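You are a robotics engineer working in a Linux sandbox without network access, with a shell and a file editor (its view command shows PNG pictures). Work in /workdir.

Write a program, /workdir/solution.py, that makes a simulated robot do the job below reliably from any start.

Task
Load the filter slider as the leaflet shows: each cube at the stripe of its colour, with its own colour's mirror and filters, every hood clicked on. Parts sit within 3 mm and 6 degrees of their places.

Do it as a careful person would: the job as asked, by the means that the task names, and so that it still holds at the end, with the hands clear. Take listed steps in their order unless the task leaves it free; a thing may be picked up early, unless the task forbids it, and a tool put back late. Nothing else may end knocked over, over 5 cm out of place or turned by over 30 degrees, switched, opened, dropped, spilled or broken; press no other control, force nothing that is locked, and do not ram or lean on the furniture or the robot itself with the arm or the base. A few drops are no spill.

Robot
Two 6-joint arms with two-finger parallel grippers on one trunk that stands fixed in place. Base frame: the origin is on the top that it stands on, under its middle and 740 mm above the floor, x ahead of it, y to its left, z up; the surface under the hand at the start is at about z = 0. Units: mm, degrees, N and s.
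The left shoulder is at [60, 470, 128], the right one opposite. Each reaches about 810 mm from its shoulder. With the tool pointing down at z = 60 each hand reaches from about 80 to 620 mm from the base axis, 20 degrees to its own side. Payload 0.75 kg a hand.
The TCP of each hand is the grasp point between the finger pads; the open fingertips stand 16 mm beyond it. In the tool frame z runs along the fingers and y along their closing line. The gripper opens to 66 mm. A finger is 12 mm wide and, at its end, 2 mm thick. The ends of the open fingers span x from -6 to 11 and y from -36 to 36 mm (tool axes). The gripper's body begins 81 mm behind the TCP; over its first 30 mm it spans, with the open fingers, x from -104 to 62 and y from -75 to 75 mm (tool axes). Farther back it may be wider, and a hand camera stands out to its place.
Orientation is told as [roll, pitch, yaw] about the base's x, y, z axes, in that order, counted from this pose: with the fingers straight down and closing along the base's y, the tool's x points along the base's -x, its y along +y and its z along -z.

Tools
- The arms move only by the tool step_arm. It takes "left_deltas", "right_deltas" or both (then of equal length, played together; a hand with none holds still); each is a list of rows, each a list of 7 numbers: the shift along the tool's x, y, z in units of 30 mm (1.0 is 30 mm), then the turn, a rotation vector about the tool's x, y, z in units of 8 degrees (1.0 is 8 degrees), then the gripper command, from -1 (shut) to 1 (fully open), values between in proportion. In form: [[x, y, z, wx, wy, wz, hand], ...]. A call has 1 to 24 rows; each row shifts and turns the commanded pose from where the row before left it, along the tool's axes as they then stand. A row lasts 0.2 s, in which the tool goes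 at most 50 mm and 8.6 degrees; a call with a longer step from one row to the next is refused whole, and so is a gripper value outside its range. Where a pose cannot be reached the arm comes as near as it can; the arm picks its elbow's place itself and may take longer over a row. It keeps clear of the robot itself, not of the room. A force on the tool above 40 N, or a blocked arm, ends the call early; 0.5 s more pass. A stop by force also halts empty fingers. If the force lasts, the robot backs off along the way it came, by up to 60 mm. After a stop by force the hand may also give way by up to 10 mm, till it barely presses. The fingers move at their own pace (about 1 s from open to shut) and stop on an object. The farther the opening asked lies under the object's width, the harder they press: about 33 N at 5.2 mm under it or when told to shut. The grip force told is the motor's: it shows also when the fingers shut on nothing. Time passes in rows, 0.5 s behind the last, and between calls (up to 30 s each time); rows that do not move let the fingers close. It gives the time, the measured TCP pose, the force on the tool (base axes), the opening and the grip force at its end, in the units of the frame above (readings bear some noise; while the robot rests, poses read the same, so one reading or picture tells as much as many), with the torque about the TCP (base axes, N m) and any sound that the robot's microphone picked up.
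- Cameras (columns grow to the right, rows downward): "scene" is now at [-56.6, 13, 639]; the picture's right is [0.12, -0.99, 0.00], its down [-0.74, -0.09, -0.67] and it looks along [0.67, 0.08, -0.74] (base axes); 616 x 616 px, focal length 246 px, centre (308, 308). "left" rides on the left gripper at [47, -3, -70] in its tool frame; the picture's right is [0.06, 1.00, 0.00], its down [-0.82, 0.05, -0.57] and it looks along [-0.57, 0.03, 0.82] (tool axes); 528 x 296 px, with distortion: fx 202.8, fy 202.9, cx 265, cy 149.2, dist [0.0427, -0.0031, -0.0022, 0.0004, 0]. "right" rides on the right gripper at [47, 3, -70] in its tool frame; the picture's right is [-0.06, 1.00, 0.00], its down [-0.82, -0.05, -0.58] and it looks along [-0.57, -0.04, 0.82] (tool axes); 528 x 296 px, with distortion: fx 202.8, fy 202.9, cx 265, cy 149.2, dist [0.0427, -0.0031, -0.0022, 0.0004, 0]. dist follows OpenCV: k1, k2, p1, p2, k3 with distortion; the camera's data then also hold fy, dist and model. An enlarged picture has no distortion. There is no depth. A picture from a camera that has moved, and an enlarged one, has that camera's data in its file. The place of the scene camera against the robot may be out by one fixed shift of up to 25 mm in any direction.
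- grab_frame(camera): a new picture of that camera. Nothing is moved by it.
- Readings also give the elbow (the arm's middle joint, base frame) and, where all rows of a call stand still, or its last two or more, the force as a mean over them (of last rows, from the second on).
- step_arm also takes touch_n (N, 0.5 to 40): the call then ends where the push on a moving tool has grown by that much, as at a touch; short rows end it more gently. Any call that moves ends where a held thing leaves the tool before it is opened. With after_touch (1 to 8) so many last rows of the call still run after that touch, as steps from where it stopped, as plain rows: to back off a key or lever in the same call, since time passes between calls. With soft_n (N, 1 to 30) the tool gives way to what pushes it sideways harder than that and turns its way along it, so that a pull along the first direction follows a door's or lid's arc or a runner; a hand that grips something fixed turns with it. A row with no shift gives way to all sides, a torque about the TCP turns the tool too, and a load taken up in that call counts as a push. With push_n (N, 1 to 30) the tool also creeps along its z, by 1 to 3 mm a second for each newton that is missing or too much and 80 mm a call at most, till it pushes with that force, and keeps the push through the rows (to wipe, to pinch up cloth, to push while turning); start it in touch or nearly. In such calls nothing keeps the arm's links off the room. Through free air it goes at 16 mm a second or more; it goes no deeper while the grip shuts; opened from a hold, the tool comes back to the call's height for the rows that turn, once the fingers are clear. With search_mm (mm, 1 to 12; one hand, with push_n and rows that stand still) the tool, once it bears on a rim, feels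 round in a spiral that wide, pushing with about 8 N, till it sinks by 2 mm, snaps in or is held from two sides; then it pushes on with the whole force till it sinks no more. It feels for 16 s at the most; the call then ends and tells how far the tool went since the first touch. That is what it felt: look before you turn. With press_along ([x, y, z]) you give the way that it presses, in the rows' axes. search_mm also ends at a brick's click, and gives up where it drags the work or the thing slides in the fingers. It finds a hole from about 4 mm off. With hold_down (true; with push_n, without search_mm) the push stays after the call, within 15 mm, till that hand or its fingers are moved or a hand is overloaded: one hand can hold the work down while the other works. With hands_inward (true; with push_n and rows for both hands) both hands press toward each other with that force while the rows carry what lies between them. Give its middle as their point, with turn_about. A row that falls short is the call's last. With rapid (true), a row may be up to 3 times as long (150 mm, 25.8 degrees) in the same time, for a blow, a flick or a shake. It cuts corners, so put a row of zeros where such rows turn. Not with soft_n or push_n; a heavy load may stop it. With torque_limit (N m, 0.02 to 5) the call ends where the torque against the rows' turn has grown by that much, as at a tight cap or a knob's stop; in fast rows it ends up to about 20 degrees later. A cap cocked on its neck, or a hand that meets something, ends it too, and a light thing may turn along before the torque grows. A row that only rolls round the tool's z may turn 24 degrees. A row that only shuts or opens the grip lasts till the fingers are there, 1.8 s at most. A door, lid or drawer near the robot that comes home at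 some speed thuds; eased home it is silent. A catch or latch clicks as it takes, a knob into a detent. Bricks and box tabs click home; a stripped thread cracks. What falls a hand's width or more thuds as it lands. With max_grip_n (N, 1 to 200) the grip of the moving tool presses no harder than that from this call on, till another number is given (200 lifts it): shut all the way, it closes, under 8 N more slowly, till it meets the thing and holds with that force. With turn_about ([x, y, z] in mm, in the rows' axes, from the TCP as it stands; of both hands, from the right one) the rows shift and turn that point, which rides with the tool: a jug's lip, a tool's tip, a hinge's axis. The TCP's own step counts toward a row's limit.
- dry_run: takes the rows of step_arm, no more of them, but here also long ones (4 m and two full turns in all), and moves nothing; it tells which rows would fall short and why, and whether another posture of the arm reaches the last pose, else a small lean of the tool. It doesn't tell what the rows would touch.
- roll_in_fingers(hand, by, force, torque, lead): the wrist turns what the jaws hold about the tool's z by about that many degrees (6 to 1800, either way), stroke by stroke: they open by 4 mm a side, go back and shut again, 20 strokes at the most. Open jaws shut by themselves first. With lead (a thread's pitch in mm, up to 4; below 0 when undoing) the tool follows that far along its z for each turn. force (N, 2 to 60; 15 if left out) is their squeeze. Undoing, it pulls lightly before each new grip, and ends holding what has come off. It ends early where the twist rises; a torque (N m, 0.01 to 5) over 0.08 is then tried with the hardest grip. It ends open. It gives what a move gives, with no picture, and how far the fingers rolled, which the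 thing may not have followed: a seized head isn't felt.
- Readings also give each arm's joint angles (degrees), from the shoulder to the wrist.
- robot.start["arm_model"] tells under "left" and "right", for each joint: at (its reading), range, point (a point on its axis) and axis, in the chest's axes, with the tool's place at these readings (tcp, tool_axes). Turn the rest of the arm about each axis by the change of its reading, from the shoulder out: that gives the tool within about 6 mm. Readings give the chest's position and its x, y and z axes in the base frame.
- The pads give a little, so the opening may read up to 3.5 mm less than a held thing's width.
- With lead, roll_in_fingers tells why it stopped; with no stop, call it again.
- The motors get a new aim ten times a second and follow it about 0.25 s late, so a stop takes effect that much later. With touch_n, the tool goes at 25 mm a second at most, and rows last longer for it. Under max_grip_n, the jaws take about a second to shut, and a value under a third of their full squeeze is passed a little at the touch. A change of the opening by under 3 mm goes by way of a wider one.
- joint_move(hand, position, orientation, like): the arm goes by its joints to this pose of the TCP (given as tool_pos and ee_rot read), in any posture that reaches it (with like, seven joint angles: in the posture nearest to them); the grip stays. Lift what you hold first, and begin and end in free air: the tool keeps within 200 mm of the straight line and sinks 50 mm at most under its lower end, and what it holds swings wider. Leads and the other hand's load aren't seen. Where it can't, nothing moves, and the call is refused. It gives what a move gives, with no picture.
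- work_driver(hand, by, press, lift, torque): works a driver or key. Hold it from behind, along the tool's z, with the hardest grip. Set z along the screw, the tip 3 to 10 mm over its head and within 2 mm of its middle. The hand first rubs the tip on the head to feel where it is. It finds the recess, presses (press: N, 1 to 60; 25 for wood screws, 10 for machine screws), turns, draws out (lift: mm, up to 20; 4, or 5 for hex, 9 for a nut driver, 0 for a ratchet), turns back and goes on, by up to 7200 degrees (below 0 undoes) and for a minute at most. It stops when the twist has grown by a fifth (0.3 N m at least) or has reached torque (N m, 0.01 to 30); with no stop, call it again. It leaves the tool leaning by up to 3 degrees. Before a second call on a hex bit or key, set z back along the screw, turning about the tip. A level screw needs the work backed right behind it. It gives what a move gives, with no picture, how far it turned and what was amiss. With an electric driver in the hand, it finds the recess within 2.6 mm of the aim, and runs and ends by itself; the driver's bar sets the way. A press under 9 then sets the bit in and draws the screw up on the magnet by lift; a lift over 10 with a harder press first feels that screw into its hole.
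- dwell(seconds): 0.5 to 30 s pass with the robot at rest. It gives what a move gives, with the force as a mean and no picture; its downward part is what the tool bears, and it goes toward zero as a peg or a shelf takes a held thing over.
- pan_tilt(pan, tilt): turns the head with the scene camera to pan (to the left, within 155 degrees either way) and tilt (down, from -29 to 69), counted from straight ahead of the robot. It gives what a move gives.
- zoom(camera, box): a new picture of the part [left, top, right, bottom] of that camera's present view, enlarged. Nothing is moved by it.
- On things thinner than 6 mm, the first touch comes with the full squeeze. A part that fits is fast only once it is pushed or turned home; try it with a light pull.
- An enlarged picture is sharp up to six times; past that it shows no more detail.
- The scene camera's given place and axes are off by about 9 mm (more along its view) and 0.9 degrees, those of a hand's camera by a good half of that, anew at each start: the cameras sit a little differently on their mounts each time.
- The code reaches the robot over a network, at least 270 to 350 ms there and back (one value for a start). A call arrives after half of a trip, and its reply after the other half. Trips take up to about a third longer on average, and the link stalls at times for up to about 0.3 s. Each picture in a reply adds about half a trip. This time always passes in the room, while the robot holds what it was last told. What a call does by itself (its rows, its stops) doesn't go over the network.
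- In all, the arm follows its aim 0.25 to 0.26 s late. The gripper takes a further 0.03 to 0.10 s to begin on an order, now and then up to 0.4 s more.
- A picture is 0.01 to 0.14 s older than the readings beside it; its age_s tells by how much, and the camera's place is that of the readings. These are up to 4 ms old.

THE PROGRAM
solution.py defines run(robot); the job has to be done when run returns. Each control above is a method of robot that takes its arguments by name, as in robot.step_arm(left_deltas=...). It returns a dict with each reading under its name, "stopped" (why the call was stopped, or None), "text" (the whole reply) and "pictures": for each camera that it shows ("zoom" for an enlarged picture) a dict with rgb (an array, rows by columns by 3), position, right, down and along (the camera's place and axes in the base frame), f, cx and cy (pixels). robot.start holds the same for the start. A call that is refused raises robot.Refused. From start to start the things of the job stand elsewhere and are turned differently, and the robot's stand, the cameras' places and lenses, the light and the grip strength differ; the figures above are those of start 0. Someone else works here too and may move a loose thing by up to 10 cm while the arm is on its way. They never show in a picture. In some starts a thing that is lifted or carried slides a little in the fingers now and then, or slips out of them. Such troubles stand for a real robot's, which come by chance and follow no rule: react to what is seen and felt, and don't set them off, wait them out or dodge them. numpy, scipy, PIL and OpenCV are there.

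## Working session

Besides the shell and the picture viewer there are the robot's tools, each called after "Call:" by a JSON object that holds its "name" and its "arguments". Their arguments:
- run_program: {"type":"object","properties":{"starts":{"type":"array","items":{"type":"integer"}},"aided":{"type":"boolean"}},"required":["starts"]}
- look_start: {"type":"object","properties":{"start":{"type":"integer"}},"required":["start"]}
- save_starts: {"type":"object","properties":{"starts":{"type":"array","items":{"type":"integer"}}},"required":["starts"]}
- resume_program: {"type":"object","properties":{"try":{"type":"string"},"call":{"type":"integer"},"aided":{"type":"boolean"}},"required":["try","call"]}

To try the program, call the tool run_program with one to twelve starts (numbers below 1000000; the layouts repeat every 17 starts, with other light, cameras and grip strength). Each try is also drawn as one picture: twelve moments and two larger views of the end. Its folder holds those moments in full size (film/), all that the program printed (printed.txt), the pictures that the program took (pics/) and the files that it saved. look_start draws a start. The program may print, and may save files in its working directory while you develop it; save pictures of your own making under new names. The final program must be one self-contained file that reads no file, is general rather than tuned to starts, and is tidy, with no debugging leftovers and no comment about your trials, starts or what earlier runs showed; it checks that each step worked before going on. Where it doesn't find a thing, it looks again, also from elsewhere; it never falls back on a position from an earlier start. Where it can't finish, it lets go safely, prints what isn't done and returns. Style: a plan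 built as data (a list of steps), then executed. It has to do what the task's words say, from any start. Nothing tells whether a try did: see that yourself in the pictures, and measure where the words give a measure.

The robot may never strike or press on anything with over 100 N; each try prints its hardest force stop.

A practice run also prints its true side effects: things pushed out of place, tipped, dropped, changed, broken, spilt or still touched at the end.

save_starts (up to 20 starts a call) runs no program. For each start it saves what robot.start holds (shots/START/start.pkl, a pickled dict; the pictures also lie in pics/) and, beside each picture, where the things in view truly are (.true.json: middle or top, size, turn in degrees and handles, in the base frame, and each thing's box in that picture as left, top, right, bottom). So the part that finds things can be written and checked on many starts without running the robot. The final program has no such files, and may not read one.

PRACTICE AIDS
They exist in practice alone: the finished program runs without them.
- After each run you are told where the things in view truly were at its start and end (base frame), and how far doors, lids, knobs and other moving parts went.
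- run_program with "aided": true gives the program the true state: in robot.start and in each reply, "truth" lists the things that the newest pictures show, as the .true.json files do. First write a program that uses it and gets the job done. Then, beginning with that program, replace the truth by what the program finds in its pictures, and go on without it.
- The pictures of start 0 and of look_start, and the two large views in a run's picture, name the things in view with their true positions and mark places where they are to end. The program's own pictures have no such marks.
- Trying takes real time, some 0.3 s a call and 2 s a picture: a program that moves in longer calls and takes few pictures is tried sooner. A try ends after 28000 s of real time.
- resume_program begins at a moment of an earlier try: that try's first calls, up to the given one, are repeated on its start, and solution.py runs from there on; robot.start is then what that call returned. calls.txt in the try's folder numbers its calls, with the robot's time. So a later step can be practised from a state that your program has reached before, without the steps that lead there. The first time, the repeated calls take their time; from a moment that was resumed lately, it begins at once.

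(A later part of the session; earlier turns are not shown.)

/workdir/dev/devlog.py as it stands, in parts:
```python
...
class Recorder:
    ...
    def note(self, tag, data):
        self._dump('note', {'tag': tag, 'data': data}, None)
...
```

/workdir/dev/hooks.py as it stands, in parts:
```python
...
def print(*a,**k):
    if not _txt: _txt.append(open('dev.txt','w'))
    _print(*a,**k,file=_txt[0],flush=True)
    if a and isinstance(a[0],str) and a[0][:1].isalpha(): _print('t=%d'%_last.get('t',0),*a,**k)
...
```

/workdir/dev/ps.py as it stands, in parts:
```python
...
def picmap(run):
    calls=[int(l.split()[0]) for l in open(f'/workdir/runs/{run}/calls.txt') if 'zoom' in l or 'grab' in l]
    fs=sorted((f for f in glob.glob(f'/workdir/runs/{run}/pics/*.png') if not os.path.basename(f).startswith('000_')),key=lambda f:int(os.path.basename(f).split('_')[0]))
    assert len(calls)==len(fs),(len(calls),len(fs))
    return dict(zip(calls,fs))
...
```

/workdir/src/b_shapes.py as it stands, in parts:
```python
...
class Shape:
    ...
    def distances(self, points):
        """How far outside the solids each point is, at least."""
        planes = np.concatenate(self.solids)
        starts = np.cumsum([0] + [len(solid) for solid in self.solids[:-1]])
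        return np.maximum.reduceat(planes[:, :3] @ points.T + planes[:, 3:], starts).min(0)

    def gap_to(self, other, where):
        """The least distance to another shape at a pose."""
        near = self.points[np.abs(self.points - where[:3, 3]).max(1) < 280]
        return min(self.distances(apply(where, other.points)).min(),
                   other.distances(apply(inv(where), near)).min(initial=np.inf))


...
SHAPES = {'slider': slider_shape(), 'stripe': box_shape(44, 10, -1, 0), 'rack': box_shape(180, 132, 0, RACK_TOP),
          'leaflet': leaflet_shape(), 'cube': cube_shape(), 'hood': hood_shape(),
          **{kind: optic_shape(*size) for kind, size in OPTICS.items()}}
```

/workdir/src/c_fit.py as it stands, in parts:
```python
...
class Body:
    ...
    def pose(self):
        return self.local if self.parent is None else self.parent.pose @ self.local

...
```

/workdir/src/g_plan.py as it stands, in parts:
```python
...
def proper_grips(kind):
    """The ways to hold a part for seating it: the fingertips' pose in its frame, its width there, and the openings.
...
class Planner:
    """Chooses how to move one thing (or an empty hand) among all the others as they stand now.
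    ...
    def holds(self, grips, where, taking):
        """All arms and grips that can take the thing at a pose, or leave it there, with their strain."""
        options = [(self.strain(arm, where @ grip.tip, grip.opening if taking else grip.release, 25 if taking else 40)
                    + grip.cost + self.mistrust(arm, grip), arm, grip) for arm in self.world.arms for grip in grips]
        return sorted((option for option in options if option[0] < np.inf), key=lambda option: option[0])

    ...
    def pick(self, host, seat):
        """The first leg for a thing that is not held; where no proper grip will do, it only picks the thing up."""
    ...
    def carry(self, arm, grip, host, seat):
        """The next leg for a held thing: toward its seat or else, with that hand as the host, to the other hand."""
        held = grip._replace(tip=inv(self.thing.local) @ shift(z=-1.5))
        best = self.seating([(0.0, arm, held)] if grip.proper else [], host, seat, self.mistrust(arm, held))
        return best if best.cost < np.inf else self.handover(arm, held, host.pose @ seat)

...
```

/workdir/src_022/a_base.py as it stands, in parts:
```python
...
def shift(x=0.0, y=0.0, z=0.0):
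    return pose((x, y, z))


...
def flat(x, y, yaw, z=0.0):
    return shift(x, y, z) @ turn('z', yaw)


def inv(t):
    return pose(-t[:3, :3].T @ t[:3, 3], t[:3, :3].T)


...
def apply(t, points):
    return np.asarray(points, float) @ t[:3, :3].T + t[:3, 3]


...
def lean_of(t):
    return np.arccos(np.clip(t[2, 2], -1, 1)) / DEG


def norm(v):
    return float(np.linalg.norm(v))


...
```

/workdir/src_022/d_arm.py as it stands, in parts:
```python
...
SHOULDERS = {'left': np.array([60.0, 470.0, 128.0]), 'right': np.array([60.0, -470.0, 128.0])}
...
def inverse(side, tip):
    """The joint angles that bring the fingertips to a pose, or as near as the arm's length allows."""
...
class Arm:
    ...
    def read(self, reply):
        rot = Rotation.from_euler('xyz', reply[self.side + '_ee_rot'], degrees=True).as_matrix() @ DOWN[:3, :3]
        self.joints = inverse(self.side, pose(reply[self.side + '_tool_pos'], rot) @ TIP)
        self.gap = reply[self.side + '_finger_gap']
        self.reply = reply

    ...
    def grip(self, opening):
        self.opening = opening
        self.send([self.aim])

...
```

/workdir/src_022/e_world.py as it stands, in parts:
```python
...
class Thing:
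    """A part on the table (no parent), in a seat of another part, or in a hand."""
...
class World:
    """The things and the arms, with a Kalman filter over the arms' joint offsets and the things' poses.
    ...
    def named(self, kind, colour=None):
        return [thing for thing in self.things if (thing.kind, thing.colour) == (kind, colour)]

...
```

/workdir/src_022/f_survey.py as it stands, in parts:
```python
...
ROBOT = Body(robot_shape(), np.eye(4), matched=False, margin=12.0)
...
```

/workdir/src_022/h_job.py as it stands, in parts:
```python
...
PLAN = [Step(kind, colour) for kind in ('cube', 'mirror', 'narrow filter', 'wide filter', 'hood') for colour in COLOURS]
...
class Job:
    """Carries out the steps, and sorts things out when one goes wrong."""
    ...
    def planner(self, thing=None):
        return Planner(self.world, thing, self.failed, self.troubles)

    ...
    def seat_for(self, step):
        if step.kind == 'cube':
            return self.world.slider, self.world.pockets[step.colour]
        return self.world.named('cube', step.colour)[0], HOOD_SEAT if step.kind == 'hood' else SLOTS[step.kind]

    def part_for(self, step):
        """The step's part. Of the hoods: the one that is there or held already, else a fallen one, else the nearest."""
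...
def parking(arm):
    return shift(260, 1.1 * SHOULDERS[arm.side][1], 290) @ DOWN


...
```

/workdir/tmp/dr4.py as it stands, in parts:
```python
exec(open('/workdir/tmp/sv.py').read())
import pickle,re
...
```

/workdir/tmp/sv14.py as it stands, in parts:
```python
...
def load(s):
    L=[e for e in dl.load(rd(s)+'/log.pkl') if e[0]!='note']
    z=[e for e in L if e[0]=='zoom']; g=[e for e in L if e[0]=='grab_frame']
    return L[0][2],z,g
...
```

```bash
cd /workdir && cat > tmp/syn.py <<'EOF'
import sys,glob,pickle,time
src=sys.argv[1]
exec('\n'.join(open(f).read() for f in sorted(glob.glob('/workdir/%s/*.py'%src))))
np.set_printoptions(precision=1,suppress=True,linewidth=200)
class FA(Arm):
    def __init__(s,side):
        s.side=side; s.offsets=np.zeros(6); s.joints=inverse(side,parking(s)); s.gap=s.opening=66.0
def world_of(things,pockets):
    w=World.__new__(World); w.arms=[FA('left'),FA('right')]; w.waiting=None; w.things=[]; w.pockets=pockets
    for kind,col,loc,inrack in things:
        t=Thing(kind,col,loc,w.rack if inrack else None); w.things.append(t)
        if kind in('slider','rack','leaflet'): setattr(w,kind,t)
    return w
def play(w):
    job=Job.__new__(Job); job.world=w; job.failed=[]; job.troubles=0; out=[]
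    for step in PLAN:
        thing=job.part_for(step); host,seat=job.seat_for(step); note=''
        for n in range(6):
            arm=thing.parent if isinstance(thing.parent,Arm) else None
            leg=job.planner(thing).carry(arm,grip,host,seat) if arm else job.planner(thing).pick(host,seat)
            if leg.cost==np.inf: note+='INF'; thing.parent,thing.local=host,seat; break
            if not arm and n==0:
                note+='%s%.1f r%d '%(leg.arm.side[0],leg.cost,inverse(leg.arm.side,thing.pose@leg.grip.tip)[5])
            if leg.host is None: thing.parent,thing.local=None,leg.seat; note+='T'
            elif isinstance(leg.host,Thing):
                thing.parent,thing.local=leg.host,leg.seat
                if leg.host is host: break
                note+='R'
            else: thing.parent,thing.local,grip=leg.arm,inv(leg.grip.tip),leg.grip; note+='H'
        else: note+='LOOP'; thing.parent,thing.local=host,seat
        out.append(note.strip())
    return out
def synth(seed):
    r=np.random.default_rng(seed); base,pockets=pickle.load(open('/workdir/tmp/map%d.pkl'%(100+seed%17),'rb'))
    u=r.uniform
    while True:
        big={'slider':flat(u(142,344),u(-24,179),u(0,360)),'rack':flat(u(187,447),u(233,424),u(-114,-58)),'leaflet':flat(u(340,585),u(-54,274),u(-12,12))}
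        ks=list(big); ok=all(SHAPES[a].gap_to(SHAPES[b],inv(big[a])@big[b])>25 and SHAPES[b].distances(apply(inv(big[b])@big[a],SHAPES[a].points)).min()>25 for a,b in itertools.combinations(ks,2))
        ok=ok and all(ROBOT.shape.distances(apply(big[a],SHAPES[a].points)).min()>15 for a in ks)
        if ok: break
    out=[];placed=[]
    for kind,col,loc,inr in base:
        if kind in big: loc=big[kind]
        elif not inr:
            for _ in range(999):
                loc=flat(u(77,425),u(-500,36),u(0,360)) if kind=='cube' else flat(u(262,578),u(-468,51),u(0,360))
                pts=apply(loc,SHAPES[kind].points); d=norm(loc[:2,3]-SHOULDERS['right'][:2])
                if all(norm(loc[:2,3]-p)>90 for p in placed) and all(SHAPES[a].distances(apply(inv(big[a]),pts)).min()>25 for a in big) and ROBOT.shape.distances(pts).min()>10 and 145<d<600: break
            placed.append(loc[:2,3])
        out.append((kind,col,loc,inr))
    return out,pockets
for s in range(int(sys.argv[2]),int(sys.argv[3])):
    m=pickle.load(open('/workdir/tmp/map%d.pkl'%s,'rb')) if 100<=s<117 else synth(s)
    t=time.time(); o=play(world_of(*m)); print(s,'|'.join(o),flush=True)
EOF
export OMP_NUM_THREADS=1 OPENBLAS_NUM_THREADS=1
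(time python tmp/syn.py src 100 117 > tmp/syn_new.txt) 2>&1 | grep real & python tmp/syn.py src_022 100 117 > tmp/syn_old.txt; wait; cat tmp/syn_new.txt; diff tmp/syn_old.txt tmp/syn_new.txt
```

```text
real	6m49.114s
100 r0.0 r-18|r0.0 r-55|r0.5 r32|l0.6 r6|l0.6 r11|l1.2 r84|l0.5 r14|l0.5 r-5|l0.7 r4|l0.5 r-3|l0.5 r17|l0.9 r4|r0.1 r83|r0.2 r82|r0.6 r8
101 r0.0 r37|r0.2 r-87|r1.7 r69 T|l0.6 r-104|l0.5 r53|l1.1 r41|l0.5 r64|l2.0 r-15|l0.5 r47|l0.8 r40|l0.5 r76|l0.5 r58|r0.1 r-115|r1.2 r-151|r2.3 r-67 T
102 l1.5 r-48|r1.6 r-86 T|r0.3 r-86|l0.5 r-89|l0.5 r-108|l0.5 r-102|l0.5 r79|l0.5 r88|l0.5 r67|l0.5 r-114|l0.5 r-89|l0.5 r-100|r1.6 r-13 T|r1.8 r119 T|r0.4 r136
103 l0.1 r-94|r1.6 r-2 T|r1.6 r-44 T|l1.5 r21|l0.8 r-154|l1.1 r-81|l0.5 r30|l2.2 r8|l0.5 r15|l0.6 r5|l1.0 r31|l0.5 r20|l0.7 r106|r5.0 r131 T|r1.7 r-41 T
104 r0.0 r-65|r0.8 r0|r0.4 r-102|l1.1 r43|l0.5 r-137|l1.3 r-56|l0.5 r49|l4.0 r-27|l0.7 r33|l0.5 r24|l0.5 r60|l0.8 r41|r0.1 r49|r0.7 r-108|r3.7 r98 T
105 r0.0 r60|r0.0 r42|r0.5 r21|l0.8 r33|l0.9 r25|l0.4 r14|l0.5 r29|l0.5 r17|l0.5 r18|l0.7 r11|l0.5 r35|l0.5 r22|r0.1 r-76|r0.1 r-10|r0.7 r38
106 r1.7 r39 T|r2.2 r-36 T|r0.0 r110|l0.5 r-98|l0.5 r63|l0.6 r65|l0.5 r72|l0.5 r-99|l0.5 r-118|l0.5 r-123|l0.7 r-97|l0.8 r-109|l0.1 r65|r1.4 r44|r0.0 r42
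107 r0.6 r-98|r1.6 r-20 T|r1.6 r-50 T|l0.5 r88|l0.5 r69|l0.5 r74|l0.5 r78|l0.5 r88|l0.5 r65|l0.5 r61|l0.5 r88|l0.5 r76|r1.8 r-116 T|r4.8 r-154 T|r1.7 r-67 T
108 l0.0 r35|r1.7 r25 T|r1.6 r-18 T|l1.4 r6|l0.5 r64|l6.2 r-8|l0.5 r78|l6.9 r3|l0.7 r58|l2.9 r-30|l0.5 r93|l1.3 r61|r1.7 r67 T|r3.0 r73 T|r1.7 r-2 T
109 l0.0 r55|r3.0 r14 T|r2.0 r67 T|l0.5 r76|l0.5 r56|l1.0 r55|l0.5 r66|l1.8 r72|l0.5 r50|l0.5 r42|l0.5 r78|l0.5 r61|r0.1 r-25|r2.1 r120 T|r1.9 r40 T
110 r0.1 r16|r0.4 r-22|r0.2 r-112|l0.6 r88|l0.5 r74|l0.5 r79|l0.5 r-97|l0.5 r-90|l0.5 r-105|l0.5 r71|l0.5 r88|l0.5 r80|r0.6 r-141|r0.0 r24|r0.0 r-36
111 l1.5 r13|r1.7 r-29 T|r0.6 r-46|l0.5 r63|l0.4 r47|l0.8 r32|l0.5 r-121|l2.4 r-24|l0.5 r-138|l0.5 r31|l0.5 r68|l0.5 r50|l0.6 r17|r1.9 r-112 T|r0.8 r-144
112 l0.2 r-95|r0.0 r-51|r0.0 r24|l0.5 r38|l0.5 r32|l2.4 r130|l0.5 r38|l0.6 r27|l3.4 r91|l0.5 r17|l0.5 r-132|l2.3 r-157|r1.5 r-29|r0.2 r59|r0.0 r-39
113 r0.0 r28|r0.0 r-98|r3.1 r6 T|l0.6 r-103|l0.5 r-124|l1.6 r-29|l0.5 r64|l2.8 r-14|l0.5 r47|l0.7 r39|l0.5 r77|l0.5 r59|r0.9 r-89|r0.3 r102|r2.3 r-12 T
114 r1.6 r-39 T|r0.9 r112|r0.0 r33|l0.5 r-108|l0.5 r-120|l0.5 r58|l0.5 r65|l0.5 r67|l1.4 r-39|l0.5 r-127|l0.5 r-106|l0.6 r-116|r1.9 r-65 T|r1.1 r-48|r0.1 r-4
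115 r1.1 r-153|r1.7 r5 T|r1.6 r36 T|l0.5 r64|l0.5 r-125|l0.5 r51|l0.5 r59|l0.5 r60|l0.5 r49|l0.5 r44|l0.5 r67|l0.5 r56|l0.8 r0|r1.7 r-120 T|r1.7 r-25 T
116 r0.0 r60|r1.3 r13|r1.6 r-2 T|l2.4 r-7|l0.5 r69|l0.5 r73|l3.8 r102|l0.5 r83|l0.5 r67|l1.9 r85|l0.5 r85|l0.5 r75|r0.1 r-72|r0.1 r30|r1.7 r-90 T
4,5c4,5
< 103 l0.1 r-94|r1.6 r86 T|r1.6 r-44 T|l1.5 r21|l0.8 r-154|l1.1 r-81|l0.5 r30|l2.2 r8|l0.5 r15|l0.6 r5|l1.0 r31|l0.5 r20|l0.7 r106|r5.0 r131 T|r1.7 r-41 T
< 104 r0.0 r-65|r0.6 r-89|r0.4 r-102|l1.1 r43|l0.5 r-137|l1.3 r-56|l0.5 r49|l4.0 r-27|l0.7 r33|l0.5 r24|l0.5 r60|l0.8 r41|r0.1 r49|r0.7 r-108|r3.7 r98 T
---
> 103 l0.1 r-94|r1.6 r-2 T|r1.6 r-44 T|l1.5 r21|l0.8 r-154|l1.1 r-81|l0.5 r30|l2.2 r8|l0.5 r15|l0.6 r5|l1.0 r31|l0.5 r20|l0.7 r106|r5.0 r131 T|r1.7 r-41 T
> 104 r0.0 r-65|r0.8 r0|r0.4 r-102|l1.1 r43|l0.5 r-137|l1.3 r-56|l0.5 r49|l4.0 r-27|l0.7 r33|l0.5 r24|l0.5 r60|l0.8 r41|r0.1 r49|r0.7 r-108|r3.7 r98 T
9,10c9,10
< 108 l0.0 r35|r1.7 r25 T|r1.6 r-18 T|l1.0 r94|l0.5 r64|l6.2 r-8|l0.5 r78|l6.9 r3|l0.7 r58|l2.9 r-30|l0.5 r93|l0.9 r74|r1.7 r67 T|r3.0 r73 T|r1.7 r-2 T
< 109 l0.0 r55|r3.0 r14 T|r2.0 r67 T|l0.5 r76|l0.5 r56|l1.0 r55|l0.5 r66|l1.5 r72|l0.5 r50|l0.5 r42|l0.5 r78|l0.5 r61|r0.1 r-25|r2.1 r120 T|r1.9 r40 T
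---
> 108 l0.0 r35|r1.7 r25 T|r1.6 r-18 T|l1.4 r6|l0.5 r64|l6.2 r-8|l0.5 r78|l6.9 r3|l0.7 r58|l2.9 r-30|l0.5 r93|l1.3 r61|r1.7 r67 T|r3.0 r73 T|r1.7 r-2 T
> 109 l0.0 r55|r3.0 r14 T|r2.0 r67 T|l0.5 r76|l0.5 r56|l1.0 r55|l0.5 r66|l1.8 r72|l0.5 r50|l0.5 r42|l0.5 r78|l0.5 r61|r0.1 r-25|r2.1 r120 T|r1.9 r40 T
```

```bash
cd /workdir && ls runs | tail -30; d=$(ls -d runs/02[23]_start317); cat $d/printed.txt; ls $d; python - <<'EOF'
import pickle,numpy as np
for s in range(100,117):
    t,_=pickle.load(open('/workdir/tmp/map%d.pkl'%s,'rb'))
    print(s,s%17,[(k[0],c and c[0],l[:2,3].round().astype(int).tolist()) for k,c,l,i in t if not i and k!='leaflet'])
EOF
head -c 1500 $d/calls.txt
```

```text
019_start303
019_start304
019_start305
019_start306
019_start307
020_start240
020_start241
020_start242
020_start243
021_start244
021_start245
021_start246
021_start247
022_start308
022_start309
022_start310
022_start311
022_start312
022_start313
022_start314
022_start315
023_start316
023_start317
023_start318
023_start319
023_start320
023_start321
023_start322
023_start323
024_start3
blue cube: the right hand stays 14 mm short of its goal
blue cube: the right hand stays 14 mm short of its goal
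red hood: the hood does not show where it was expected
The slider is loaded.
calls.txt
film
film.png
pics
printed.txt
solution.py
100 15 [('s', None, [283, 10]), ('r', None, [218, 235]), ('c', 'r', [267, -129]), ('c', 'g', [358, -304]), ('c', 'b', [251, -236]), ('h', None, [287, -423]), ('h', None, [487, -275]), ('h', None, [411, -118])]
101 16 [('s', None, [255, 40]), ('r', None, [202, 288]), ('c', 'r', [320, -201]), ('c', 'g', [230, -327]), ('c', 'b', [166, -175]), ('h', None, [322, -293]), ('h', None, [440, -203]), ('h', None, [365, -69])]
102 0 [('s', None, [269, 97]), ('r', None, [358, 376]), ('c', 'r', [296, -77]), ('c', 'g', [324, -318]), ('c', 'b', [221, -249]), ('h', None, [552, -303]), ('h', None, [497, -131]), ('h', None, [399, -105])]
103 1 [('s', None, [255, 120]), ('r', None, [202, 306]), ('c', 'r', [172, -26]), ('c', 'g', [224, -353]), ('c', 'b', [262, -196]), ('h', None, [347, -330]), ('h', None, [462, -116]), ('h', None, [263, -67])]
104 2 [('s', None, [271, 16]), ('r', None, [240, 322]), ('c', 'r', [131, -136]), ('c', 'g', [218, -410]), ('c', 'b', [233, -247]), ('h', None, [499, -324]), ('h', None, [286, -155]), ('h', None, [355, -258])]
105 3 [('s', None, [222, 22]), ('r', None, [323, 283]), ('c', 'r', [215, -189]), ('c', 'g', [305, -382]), ('c', 'b', [199, -336]), ('h', None, [426, -169]), ('h', None, [400, -314]), ('h', None, [531, -341])]
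106 4 [('s', None, [143, 111]), ('r', None, [332, 310]), ('c', 'r', [254, -120]), ('c', 'g', [134, -301]), ('c', 'b', [158, -98]), ('h', None, [330, 13]), ('h', None, [360, -114]), ('h', None, [401, -197])]
107 5 [('s', None, [345, 110]), ('r', None, [331, 370]), ('c', 'r', [310, -122]), ('c', 'g', [279, -359]), ('c', 'b', [293, -236]), ('h', None, [525, -372]), ('h', None, [578, -212]), ('h', None, [491, -123])]
108 6 [('s', None, [169, 180]), ('r', None, [228, 424]), ('c', 'r', [183, -41]), ('c', 'g', [376, -284]), ('c', 'b', [238, -206]), ('h', None, [415, -49]), ('h', None, [321, -77]), ('h', None, [342, -169])]
109 7 [('s', None, [203, 120]), ('r', None, [285, 408]), ('c', 'r', [308, 36]), ('c', 'g', [90, -321]), ('c', 'b', [102, -162]), ('h', None, [324, -216]), ('h', None, [451, -132]), ('h', None, [335, -49])]
110 8 [('s', None, [256, -25]), ('r', None, [421, 234]), ('c', 'r', [156, -215]), ('c', 'g', [234, -500]), ('c', 'b', [214, -355]), ('h', None, [512, -106]), ('h', None, [446, -302]), ('h', None, [428, -419])]
111 9 [('s', None, [296, 81]), ('r', None, [219, 306]), ('c', 'r', [405, -33]), ('c', 'g', [336, -451]), ('c', 'b', [321, -272]), ('h', None, [303, -63]), ('h', None, [463, -207]), ('h', None, [503, -348])]
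112 10 [('s', None, [299, -7]), ('r', None, [286, 316]), ('c', 'r', [188, -74]), ('c', 'g', [275, -395]), ('c', 'b', [276, -283]), ('h', None, [282, -188]), ('h', None, [412, -316]), ('h', None, [403, -469])]
113 11 [('s', None, [176, 15]), ('r', None, [188, 289]), ('c', 'r', [190, -242]), ('c', 'g', [280, -408]), ('c', 'b', [78, -321]), ('h', None, [340, -231]), ('h', None, [468, -301]), ('h', None, [294, -99])]
114 12 [('s', None, [295, 68]), ('r', None, [448, 380]), ('c', 'r', [281, -142]), ('c', 'g', [254, -362]), ('c', 'b', [374, -264]), ('h', None, [439, -373]), ('h', None, [382, -174]), ('h', None, [477, -93])]
115 13 [('s', None, [317, 127]), ('r', None, [429, 381]), ('c', 'r', [292, -105]), ('c', 'g', [217, -369]), ('c', 'b', [425, -209]), ('h', None, [452, 52]), ('h', None, [448, -392]), ('h', None, [540, -228])]
116 14 [('s', None, [297, 13]), ('r', None, [382, 270]), ('c', 'r', [235, -223]), ('c', 'g', [216, -433]), ('c', 'b', [293, -324]), ('h', None, [437, -134]), ('h', None, [446, -372]), ('h', None, [391, -292])]
1 1.1 s joint_move
2 5.2 s step_arm
3 6.4 s joint_move
4 10.9 s step_arm
5 12.1 s step_arm
6 13.4 s step_arm
7 13.7 s zoom
8 16.1 s step_arm
9 17.3 s step_arm
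10 17.6 s zoom
11 20.2 s pan_tilt
12 20.6 s grab_frame
13 21.1 s zoom
14 21.6 s zoom
15 22.1 s zoom
16 22.6 s zoom
17 23.1 s zoom
18 23.6 s zoom
19 24.1 s zoom
20 24.6 s zoom
21 25.2 s zoom
22 25.7 s zoom
23 26.2 s zoom
24 26.7 s zoom
25 59.4 s step_arm
26 59.7 s zoom
27 62.9 s step_arm
28 63.2 s zoom
29 65.3 s step_arm
30 66.5 s step_arm
31 66.9 s zoom
32 69.5 s step_arm
33 71.3 s step_arm
34 74.1 s step_arm
35 74.4 s zoom
36 76.8 s step_arm
37 80.3 s step_arm
38 80.6 s zoom
39 83.3 s step_arm
40 83.6 s zoom
41 86.2 s step_arm
42 87.4 s step_arm
43 87.7 s zoom
44 90.8 s step_arm
45 91.2 s zoom
46 93.1 s step_arm
47 94.3 s step_arm
48 96.4 s step_arm
49 99.0 s step_arm
50 101.2 s step_arm
51 104.5 s step_arm
52 104.8 s zoom
53 111.3 s step_arm
54 111.7 s zoom
55 114.4 s step_arm
56 114.7 s zoom
57 116.7 s step_arm
58 117.9 s step_arm
59 119.2 s step_arm
60 119.5 s zoom
61 122.1 s step_arm
62 123.3 s step_arm
63 125.1 s step_arm
64 127.9 s step_arm
65 128.3 s zoom
66 132.0 s step_arm
67 136.8 s step_arm
68 138.2 s step_arm
69 138.5 s zoom
70 140.9 s step_arm
71 141.2 s zoom
72 143.6 s step_arm
73 144.0 s zoom
74 147.1 s step_arm
75 147.4 s zoom
76 149.3 s step_arm
77 150.5 s step_arm
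78 152.6 s step_arm
79 155.4 s step_arm
80 157.8 s step_arm
81 161.0 s step_arm
82 161.4 s zoom
83 167.7 s step_arm
84 171.6 s step_arm
85 
```

```bash
cd /workdir && cat dev/tr.py; ls runs/023_start317/pics | head -80; ls runs/023_start317/pics | wc -l; cat runs/023_start317/pics/$(ls runs/023_start317/pics | grep json | sed -n 20p)
```

```text
"""tr.py RUN.. : for each regroup of clean runs: the table before (scene), the last two hand pictures, the table after"""
import sys,cv2,numpy as np,glob; sys.path.insert(0,'/workdir/dev'); import ps
rows=[]
for run in sys.argv[1:]:
    m=ps.picmap(run); L=[l.split() for l in open(f'/workdir/runs/{run}/calls.txt')]; g=[int(l[0]) for l in L if l[3]=='grab_frame']; cs=sorted(m)
    msgs=open(f'/workdir/runs/{run}/printed.txt').read().split('\n')
    for k,c in enumerate(g[1:]):
        i=cs.index(c); sc=lambda c:cv2.resize(cv2.imread(m[c])[215:425,120:495],(396,222),interpolation=cv2.INTER_CUBIC)
        ims=[sc(g[k])]+[cv2.resize(cv2.imread(m[x]),(396,222),interpolation=cv2.INTER_AREA) for x in cs[i-2:i]]+[sc(c)]
        row=np.hstack(ims)
        for col,w in (((0,0,0),3),((255,255,255),1)): cv2.putText(row,'%s #%d %s'%(run[-3:],cs[i-1],msgs[k][:70]),(4,16),0,.5,col,w,cv2.LINE_AA)
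        rows.append(row)
cv2.imwrite('/workdir/tmp/a.png',np.vstack(rows))
000_left.json
000_left.png
000_right.json
000_right.png
000_scene.json
000_scene.png
009_zoom.json
009_zoom.png
013_zoom.json
013_zoom.png
015_scene.json
015_scene.png
016_zoom.json
016_zoom.png
017_zoom.json
017_zoom.png
018_zoom.json
018_zoom.png
019_zoom.json
019_zoom.png
020_zoom.json
020_zoom.png
021_zoom.json
021_zoom.png
022_zoom.json
022_zoom.png
023_zoom.json
023_zoom.png
024_zoom.json
024_zoom.png
025_zoom.json
025_zoom.png
027_zoom.json
027_zoom.png
028_zoom.json
028_zoom.png
031_zoom.json
031_zoom.png
033_zoom.json
033_zoom.png
037_zoom.json
037_zoom.png
042_zoom.json
042_zoom.png
046_zoom.json
046_zoom.png
049_zoom.json
049_zoom.png
052_zoom.json
052_zoom.png
055_zoom.json
055_zoom.png
064_zoom.json
064_zoom.png
067_zoom.json
067_zoom.png
069_zoom.json
069_zoom.png
074_zoom.json
074_zoom.png
080_zoom.json
080_zoom.png
085_zoom.json
085_zoom.png
088_zoom.json
088_zoom.png
090_zoom.json
090_zoom.png
092_zoom.json
092_zoom.png
101_zoom.json
101_zoom.png
106_zoom.json
106_zoom.png
108_zoom.json
108_zoom.png
125_scene.json
125_scene.png
126_zoom.json
126_zoom.png
442
{"position": [166.7, -262.2, 135.9], "right": [-0.515, 0.8571, -0.0144], "down": [0.7037, 0.4323, 0.5638], "along": [0.4894, 0.2802, -0.8258], "f": 376.5, "cx": 268.6, "cy": 269.9, "age_s": 0.031}
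```

```bash
cd /workdir && python dev/tr.py 023_start317 && cat > tmp/p317.py <<'EOF'
exec(open('/workdir/tmp/sv.py').read())
import json,ps
m=ps.picmap('023_start317')
mount=pose((47,3,-70),np.column_stack([(-0.06,1,0),(-0.82,-0.05,-0.58),(-0.57,-0.04,0.82)]))
for c in sorted(m):
    if 95<c<240:
        j=json.load(open(m[c].replace('.png','.json')))
        p=np.array(j['position']); 
        if p[2]<500: print(c,m[c][-12:],p,np.array(j['along']),np.array(j['right']),'r=%d'%norm(p[:2]-SHOULDERS['right'][:2]))
        else: print(c,'scene')
EOF
python tmp/p317.py | uniq -f1
```

```text
102 scene
117 141_zoom.png [ 176.5 -298.9  173.2] [-0.7  0.2 -0.7] [-0.3 -1.   0. ] r=206
119 143_zoom.png [ 145.7 -334.9  133.6] [-0.6  0.2 -0.7] [-0.3 -1.   0. ] r=159
133 scene
148 175_zoom.png [ 121.6 -381.4  191.9] [ 0.1  0.4 -0.9] [-1.   0.3 -0. ] r=107
150 177_zoom.png [  82.  -351.3  142.7] [ 0.1  0.4 -0.9] [-1.   0.3 -0. ] r=120
152 179_zoom.png [  82.5 -349.7  131.5] [ 0.1  0.4 -0.9] [-1.   0.3 -0. ] r=122
156 183_zoom.png [  82.6 -351.   143.5] [ 0.1  0.4 -0.9] [-1.   0.3 -0. ] r=121
160 188_zoom.png [335.5  -1.5 132.8] [-0.4 -0.  -0.9] [-0. -1.  0.] r=543
171 201_zoom.png [376.6   4.2 215.1] [-0.6 -0.  -0.8] [ 0.1 -1.   0. ] r=570
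173 203_zoom.png [347.1  -3.  140.4] [-0.5 -0.  -0.8] [ 0.1 -1.  -0. ] r=548
176 207_zoom.png [343.9  -3.3 129.2] [-0.5 -0.  -0.8] [ 0. -1. -0.] r=546
183 214_zoom.png [347.   -0.2 140.2] [-0.5 -0.  -0.8] [ 0.1 -1.  -0. ] r=550
188 220_zoom.png [152.   52.3 156.7] [ 0.6 -0.  -0.8] [0.1 1.  0. ] r=530
190 222_zoom.png [153.3  94.4 133.5] [ 0.6 -0.  -0.8] [0.1 1.  0. ] r=572
193 225_zoom.png [150.6  95.9 117.9] [ 0.6 -0.  -0.8] [ 0.1  1.  -0. ] r=573
195 227_zoom.png [150.7  94.6 107.9] [ 0.6 -0.  -0.8] [ 0.1  1.  -0. ] r=571
202 235_zoom.png [107.5 122.1 166.7] [ 0.4 -0.4 -0.8] [0.8 0.7 0. ] r=594
205 239_zoom.png [197.  291.2 196. ] [ 0.3  0.5 -0.8] [-0.9  0.4 -0. ] r=773
207 241_zoom.png [204.1 307.8 148.7] [ 0.2  0.6 -0.8] [-0.9  0.4 -0. ] r=791
209 243_zoom.png [202.1 306.8 136.8] [ 0.2  0.6 -0.8] [-0.9  0.4 -0. ] r=789
215 249_zoom.png [203.3 306.5 161.1] [ 0.3  0.6 -0.8] [-0.9  0.4 -0. ] r=789
218 253_zoom.png [140.6 -95.  203.6] [ 0.5  0.4 -0.8] [-0.7  0.7 -0. ] r=383
220 255_zoom.png [ 140.1 -100.7  182.8] [ 0.5  0.4 -0.8] [-0.7  0.7 -0. ] r=377
222 257_zoom.png [142.4 -99.4 173.7] [ 0.5  0.4 -0.8] [-0.7  0.7 -0. ] r=379
224 259_zoom.png [142.7 -97.7 159. ] [ 0.5  0.4 -0.8] [-0.7  0.7 -0. ] r=381
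231 267_zoom.png [ 96.5 -61.4 174.2] [ 0.6 -0.  -0.8] [0. 1. 0.] r=410
233 269_zoom.png [189.7 157.2 198.3] [ 0.3  0.5 -0.8] [-0.9  0.4 -0. ] r=640
235 271_zoom.png [196.3 176.2 150. ] [ 0.3  0.5 -0.8] [-0.9  0.4 -0. ] r=660
237 273_zoom.png [196.  175.5 138.7] [ 0.3  0.5 -0.8] [-0.9  0.4 -0. ] r=659
```

View /workdir/tmp/a.png

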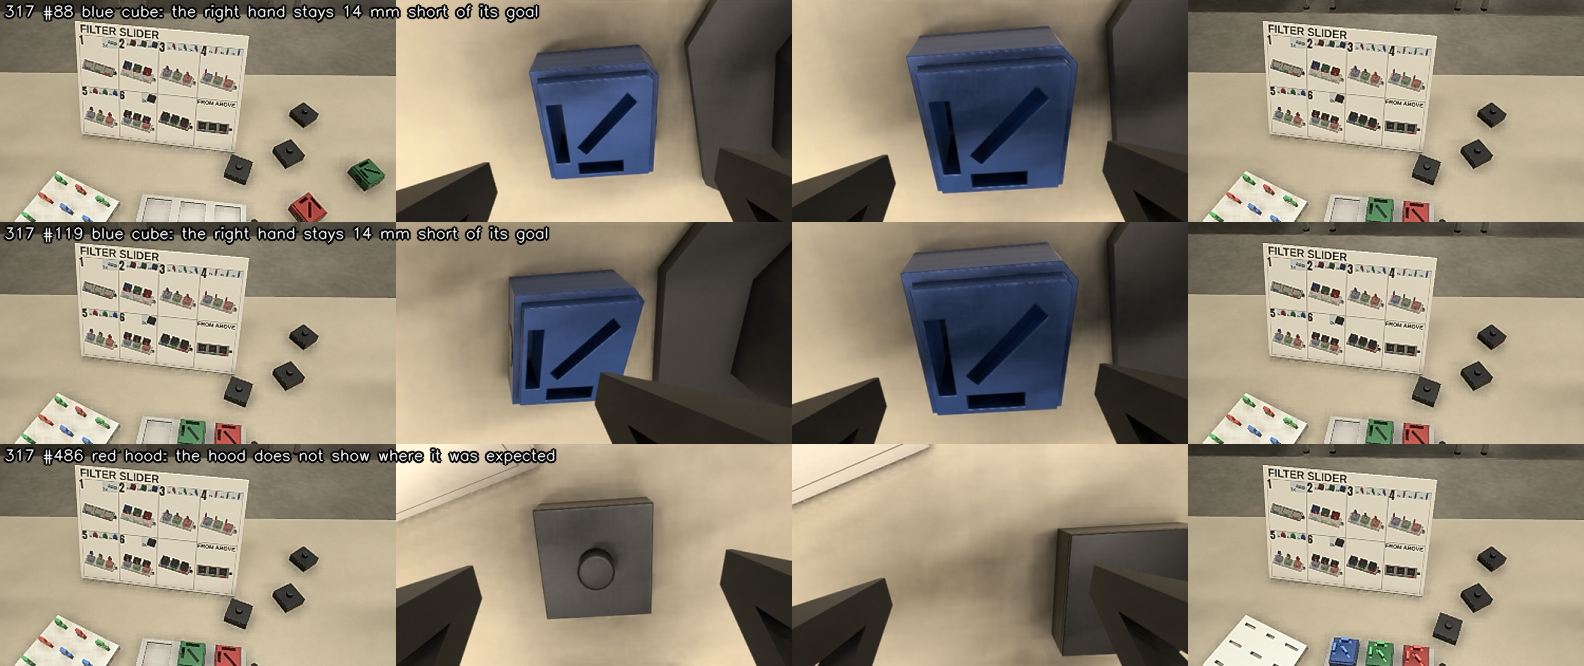

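```bash
cd /workdir && export OMP_NUM_THREADS=1 OPENBLAS_NUM_THREADS=1
cat > tmp/syn2.py <<'EOF'
import sys
sys.argv=[0,sys.argv[1],0,0]
exec(open('/workdir/tmp/syn.py').read())
w=world_of(*pickle.load(open('/workdir/tmp/map113.pkl','rb')))
t=w.named('cube','blue')[0]; base=t.local
for d in ((0,0),(4,4),(-4,4),(0,8),(0,-4)):
    t.local=shift(*d)@base
    h=Planner(w,t,[],0).holds(proper_grips('cube'),t.pose,True)
    print(d,['%.1f l%d r%d'%(c,180-lean_of(g.tip)+.5,inverse(a.side,t.pose@g.tip)[5]) for c,a,g in h[:5]])
EOF
python tmp/syn2.py src_022; echo; python tmp/syn2.py src
nohup python tmp/syn.py src 1000 1040 > tmp/syn_a.txt 2>&1 &
nohup python tmp/syn.py src 1040 1080 > tmp/syn_b.txt 2>&1 &
sleep 540; cat tmp/syn_a.txt tmp/syn_b.txt
```

```text
(0, 0) ['1.2 l8 r6', '1.6 l16 r4', '3.3 l24 r3']
(4, 4) ['0.9 l8 r5', '1.4 l16 r4', '1.5 l0 r7', '3.3 l24 r3', '4.4 l24 r-39']
(-4, 4) ['1.0 l8 r7', '1.5 l16 r5', '1.7 l0 r9', '3.3 l24 r4', '5.2 l32 r3']
(0, 8) ['0.7 l8 r6', '1.3 l0 r8', '1.4 l16 r5', '1.6 l0 r-79', '1.6 l0 r97']
(0, -4) ['1.5 l8 r6', '1.8 l16 r4', '3.5 l24 r3']

(0, 0) ['1.2 l8 r6', '1.6 l16 r4', '3.3 l24 r3']
(4, 4) ['0.9 l8 r5', '1.4 l16 r4', '1.5 l0 r7', '3.3 l24 r3', '4.4 l24 r-39']
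(-4, 4) ['1.0 l8 r7', '1.5 l16 r5', '1.7 l0 r9', '3.3 l24 r4', '5.2 l32 r3']
(0, 8) ['0.7 l8 r6', '1.3 l0 r8', '1.4 l16 r5', '2.2 l16 r128', '2.7 l16 r-49']
(0, -4) ['1.5 l8 r6', '1.8 l16 r4', '3.5 l24 r3']
1000 l0.1 r125|l1.0 r-151|l0.1 r32|l0.5 r-97|l0.5 r-119|l1.3 r-29|l0.5 r69|l1.8 r-8|l0.5 r53|l1.1 r-42|l0.5 r-95|l0.5 r-112|r1.4 r138|r1.7 r103 T|r1.7 r-15 T
1001 r1.6 r-65 T|r0.1 r2|r0.2 r-80|l0.5 r77|l0.5 r65|l5.1 r-111 T|l0.5 r-107|l0.6 r76|l2.7 r-37|l0.5 r-119|l0.5 r-99|l1.0 r62|r0.5 r59|r0.3 r-108|r0.4 r68
1002 r0.4 r-115|r0.8 r149|r1.2 r30|l0.5 r-79|l0.5 r79|l0.6 r88|l0.5 r-89|l0.5 r-77|l1.5 r-13|l0.5 r-102|l0.5 r-80|l0.6 r-89|r0.5 r-104|r0.0 r-48|r0.0 r-68
1003 r0.3 r137|r0.1 r53|r0.1 r5|l0.5 r-77|l0.5 r-99|l1.0 r75|l0.5 r89|l0.5 r-75|l2.4 r-19|l0.5 r-103|l0.5 r-79|l1.1 r-100|r0.4 r-134|r0.0 r35|r0.1 r-42
1004 r0.0 r19|r2.0 r-31 T|r1.7 r40 T|l0.5 r100|l0.5 r72|l1.5 r-4|l0.5 r85|l1.5 r117|l0.5 r69|l1.1 r64|l0.5 r98|l0.5 r84|l0.1 r98|r1.9 r-70 T|r1.8 r54 T
1005 r1.6 r53|r0.3 r33|r0.0 r11|l1.8 r109|l0.7 r-151|l1.1 r-70|l1.3 r-140|l1.0 r-156|l0.5 r22|l11.4 r15 HHHHHHLOOP|l1.1 r-132|l0.5 r26|r1.7 r36|r0.4 r-37|r0.1 r-20
1006 r1.7 r-27 T|l0.6 r-145|r0.0 r0|l0.6 r-90|l0.5 r-116|l1.9 r-18|l0.5 r73|l2.5 r-1|l0.5 r56|l1.5 r-39|l0.5 r-90|l0.5 r-107|r1.7 r31 T|r0.7 r19|r0.0 r-59
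1007 r1.7 r-22 T|r1.6 r-2 T|r1.7 r-9 T|l0.5 r-134|l0.5 r-141|l0.6 r-147|l1.1 r-45|l0.5 r37|l0.5 r32|l0.9 r26|l0.5 r-128|l0.5 r38|r2.1 r-118 T|r1.7 r-4 T|r1.7 r-36 T
1008 r3.4 r32 T|l0.2 r110|r0.2 r-17|l0.5 r67|l0.5 r55|l0.5 r54|l0.5 r-116|l0.5 r-114|l0.5 r-127|l0.5 r-131|l0.5 r-109|l1.4 r51|l0.0 r-41|r1.7 r73 T|r0.9 r-147
1009 r0.4 r-79|r0.0 r9|r1.3 r93|l0.6 r45|l0.5 r36|l1.8 r-52|l0.5 r-135|l3.6 r-43|l2.9 r107|l0.5 r20|l0.5 r53|l1.1 r29|r0.9 r115|r0.1 r12|r0.8 r139
1010 r0.4 r106|r0.1 r131|r0.3 r-71|l0.5 r30|l0.6 r27|l0.7 r17|l0.5 r32|l0.5 r21|l1.6 r-76|l1.4 r104|l0.5 r-140|l1.3 r-157|l0.1 r100|r0.0 r-32|r0.2 r-58
1011 r0.1 r-120|r0.0 r44|r0.7 r-23|l0.5 r-76|l0.5 r-99|l1.9 r-113|l0.5 r-88|l0.5 r-73|l4.7 r-28|l0.5 r-102|l0.5 r-78|l2.0 r-111|r0.1 r97|r0.0 r9|r0.1 r22
1012 r1.6 r-19 T|r1.6 r15 T|r0.1 r-84|l0.5 r62|l2.0 r-120|l0.5 r-129|l0.5 r-121|l0.5 r57|l1.1 r-124|l0.7 r-136|l0.5 r-113|l0.5 r-124|l0.9 r-20|r1.9 r126 T|r0.6 r-103
1013 r0.1 r-70|r0.0 r-64|r1.7 r-32 T|l2.3 r2|l0.5 r68|l0.5 r-103|l1.0 r-87|l0.5 r90|l0.5 r65|l4.1 r102|l0.7 r-88|l0.5 r77|r0.0 r34|r0.0 r-56|r1.7 r-55 T
1014 r1.7 r-10 T|r0.6 r-126|r0.6 r74|l0.5 r84|l0.5 r61|l1.0 r63|l0.5 r-105|l1.6 r-4|l0.5 r-121|l0.5 r49|l0.5 r85|l0.5 r69|r1.7 r44 T|r0.7 r42|r0.4 r6
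1015 r0.3 r91|r1.8 r102 T|l0.1 r58|l0.5 r-119|l0.5 r-130|l0.5 r45|l0.5 r55|l0.5 r54|l1.4 r134|l0.8 r-139|l0.5 r63|l0.5 r51|r0.3 r44|r1.7 r-78 T|r1.7 r94 T
1016 r1.7 r43|r0.1 r-91|l1.1 r-63|l1.1 r-111|l0.5 r-125|l0.5 r-127|l0.5 r60|l0.5 r62|l0.5 r48|l0.5 r-135|l0.5 r-108|l0.5 r-122|r1.7 r66 T|r0.2 r-41|r0.1 r-59
1017 r1.6 r2 T|r1.7 r13 T|l0.2 r45|l0.5 r41|l0.5 r-143|l0.5 r28|l0.5 r40|l0.5 r34|l0.9 r-149|l0.6 r24|l0.9 r47|l2.4 r30|r1.7 r44 T|r1.7 r94|r1.4 r20
1018 r0.1 r49|r0.0 r-83|r0.4 r-44|l2.7 r-79|l0.5 r-127|l0.8 r47|l1.1 r-105|l2.1 r-19|l0.5 r45|l1.8 r59|l0.5 r72|l0.5 r55|r0.1 r32|r0.6 r-140|r0.5 r-70
1019 r1.6 r82 T|r1.6 r-61 T|r0.8 r-151|l0.5 r65|l0.5 r54|l0.5 r53|l0.5 r-117|l0.5 r-116|l0.5 r-127|l0.5 r-132|l0.7 r68|l0.6 r-121|r1.8 r-144 T|r1.6 r-16 T|r0.7 r-14
1020 r1.5 r50|r0.0 r-30|r0.5 r147|l1.4 r-26|l0.5 r50|l0.6 r47|l0.7 r-118|l1.7 r-26|l0.5 r44|l1.1 r46|l0.5 r71|l0.5 r54|r0.1 r91|r0.1 r120|r0.6 r143
1021 r0.0 r75|r0.0 r9|r0.1 r-99|l0.5 r10|l0.4 r14|l1.3 r-2|l0.7 r18|l1.3 r-2|l1.7 r84|l0.5 r-2|l0.5 r23|l0.5 r8|r0.5 r-54|r0.1 r-9|r0.2 r-35
1040 r1.6 r25 T|r1.7 r-24 T|r1.8 r33 T|l0.5 r94|l0.5 r74|l0.5 r81|l0.5 r-94|l0.5 r-82|l0.5 r-106|l0.5 r68|l0.5 r93|l0.5 r82|r1.6 r21 T|r1.7 r102 T|r1.7 r-54 T
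1041 r0.5 r76|r1.7 r-55 T|r1.6 r9 T|l0.9 r86|l0.4 r55|l0.4 r54|l0.6 r64|l0.5 r68|l0.5 r50|l0.8 r54|l0.5 r75|l0.5 r60|r0.6 r-44|r1.7 r-36 T|r1.7 r133 T
1042 r0.2 r-71|r0.2 r44|r2.1 r24 T|l1.5 r18|l0.5 r19|l0.5 r0|l0.5 r24|l1.5 r1|l0.4 r10|l0.6 r0|l0.9 r25|l0.5 r13|r0.6 r8|r0.3 r28|r2.3 r-72 T
1043 r0.9 r27|r2.5 r95 T|l0.0 r110|l0.5 r60|l1.1 r-122|l0.5 r44|l0.5 r55|l0.5 r54|l1.1 r-127|l2.0 r-52|l0.5 r65|l0.5 r50|l0.8 r11|r4.8 r93 T|r1.7 r-55 T
1044 r0.2 r-45|r0.1 r50|r0.5 r15|l0.5 r-112|l0.5 r-126|l0.5 r-129|l0.6 r59|l0.5 r60|l0.5 r46|l0.7 r-138|l0.5 r-109|l0.5 r-123|r1.7 r-48|r0.3 r-71|r0.6 r134
1045 r0.0 r-47|r0.8 r68|r2.7 r-15 T|l1.4 r-17|l0.5 r58|l0.5 r58|l0.7 r-111|l0.5 r72|l0.5 r54|l1.1 r-119|l0.5 r77|l0.5 r63|r0.1 r-27|r6.0 r104|r1.7 r0 T
1046 r0.0 r42|r0.2 r97|r1.7 r108 T|l0.5 r54|l0.5 r-136|l0.5 r35|l0.5 r50|l1.3 r36|l0.5 r36|l0.5 r28|l0.5 r60|l0.5 r43|r0.2 r-3|r0.2 r25|r2.3 r-122 T
1047 r0.5 r66|l1.4 r-86|r1.6 r-47 T|l0.5 r67|l0.5 r57|l0.5 r56|l0.5 r63|l0.5 r64|l0.5 r53|l0.5 r49|l0.5 r70|l0.5 r60|r0.6 r95|r1.7 r-91 T|r1.7 r1 T
1048 r2.1 r-62 T|l0.1 r-97|l0.1 r-105|l0.4 r51|l0.4 r42|l0.4 r36|l0.5 r-130|l0.5 r-134|l0.5 r-142|l0.5 r30|l0.5 r56|l0.5 r43|r1.7 r15 T|r1.7 r2 T|r0.7 r-82
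1049 r2.1 r87 T|r0.3 r-59|r0.3 r-10|l0.9 r80|l0.4 r50|l0.5 r46|l0.6 r59|l1.5 r-27|l0.5 r-134|l0.8 r-141|l0.5 r70|l0.5 r54|r0.6 r108|r0.7 r-24|r0.6 r-103
1050 r0.4 r50|r1.0 r33|r1.1 r23|l0.7 r25|l0.4 r24|l0.4 r8|l0.6 r29|l1.5 r8|l1.1 r105|l0.5 r6|l0.5 r37|l0.5 r19|r1.6 r-39|r0.1 r31|r0.2 r71
1051 r1.6 r-57 T|r0.7 r-95|r2.1 r30|l0.5 r85|l0.5 r-112|l0.5 r69|l0.5 r-102|l0.5 r-92|l1.8 r145|l0.5 r57|l0.5 r-91|l0.6 r73|r1.7 r-8 T|r1.9 r68|r0.4 r114
1052 r0.6 r0|l0.0 r35|r0.0 r0|l0.5 r-75|l0.5 r-93|l0.5 r-83|l0.5 r-84|l0.5 r105|l0.5 r85|l0.6 r-93|l0.5 r-76|l0.5 r-84|r0.7 r-63|r0.3 r-8|r0.1 r125
1053 r1.9 r0 T|r1.6 r24 T|r0.6 r-90|l0.5 r-112|l0.5 r-123|l0.5 r-124|l0.5 r61|l0.5 r63|l0.5 r51|l0.5 r-131|l0.5 r-109|l0.5 r-120|r1.7 r38 T|r2.3 r-5 T|r0.7 r14
1054 r1.7 r0 T|r1.6 r81 T|r1.6 r-52 T|l0.5 r-91|l0.5 r-107|l0.5 r-102|l1.1 r-10|l0.5 r86|l0.5 r68|l0.8 r65|l0.5 r-91|l0.5 r-101|l0.2 r117|l0.1 r-39|r1.7 r-20 T
1055 r2.0 r-17 T|r0.1 r-73|r0.0 r87|l0.5 r52|l0.5 r-135|l0.5 r38|l0.5 r-129|l0.5 r-132|l0.5 r-140|l0.5 r32|l0.5 r57|l0.7 r-134|r3.3 r47 T|r0.7 r-4|r0.0 r57
1056 r0.2 r-123|r1.7 r-24 T|r1.6 r8 T|l0.6 r-110|l0.5 r54|l0.5 r53|l0.5 r62|l0.5 r64|l0.5 r50|l0.7 r44|l0.5 r71|l0.5 r58|r0.3 r-6|r2.5 r110 T|r1.7 r127 T
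1057 r0.7 r-121|r2.6 r-21 T|l0.4 r116|l0.6 r87|l0.5 r62|l2.1 r-17|l0.5 r74|l2.9 r0|l0.5 r57|l1.1 r39|l0.5 r88|l0.5 r71|r0.5 r-33|r3.7 r154 T|r1.7 r-31 T
1058 r0.0 r-57|r0.3 r19|r2.1 r97 T|l0.5 r-89|l0.5 r-114|l1.5 r-110|l0.5 r75|l1.8 r0|l0.5 r58|l0.8 r51|l0.5 r-89|l0.5 r-105|r0.3 r91|r0.4 r-97|r2.0 r-7 T
1059 r0.2 r-125|r0.0 r19|r0.1 r-84|l1.8 r-49|l0.6 r-147|l1.1 r-69|l0.6 r-140|l1.0 r20|l0.5 r24|l1.8 r104|l0.5 r47|l0.5 r29|r0.2 r74|r0.1 r125|r0.1 r28
1060 r0.0 r-30|r2.0 r-26|r0.6 r-48|l0.8 r83|l0.5 r69|l0.5 r73|l0.5 r76|l0.5 r-95|l0.5 r-111|l0.6 r64|l0.5 r84|l0.5 r75|r0.1 r44|r0.1 r-72|r0.6 r22
1061 r1.5 r5|r1.8 r-51 T|r2.3 r-31 T|l0.5 r-124|l0.4 r42|l0.4 r34|l0.5 r50|l1.2 r36|l0.5 r35|l0.5 r28|l0.5 r59|l0.5 r43|r1.4 r118|r2.0 r16 T|r2.4 r139 T
```

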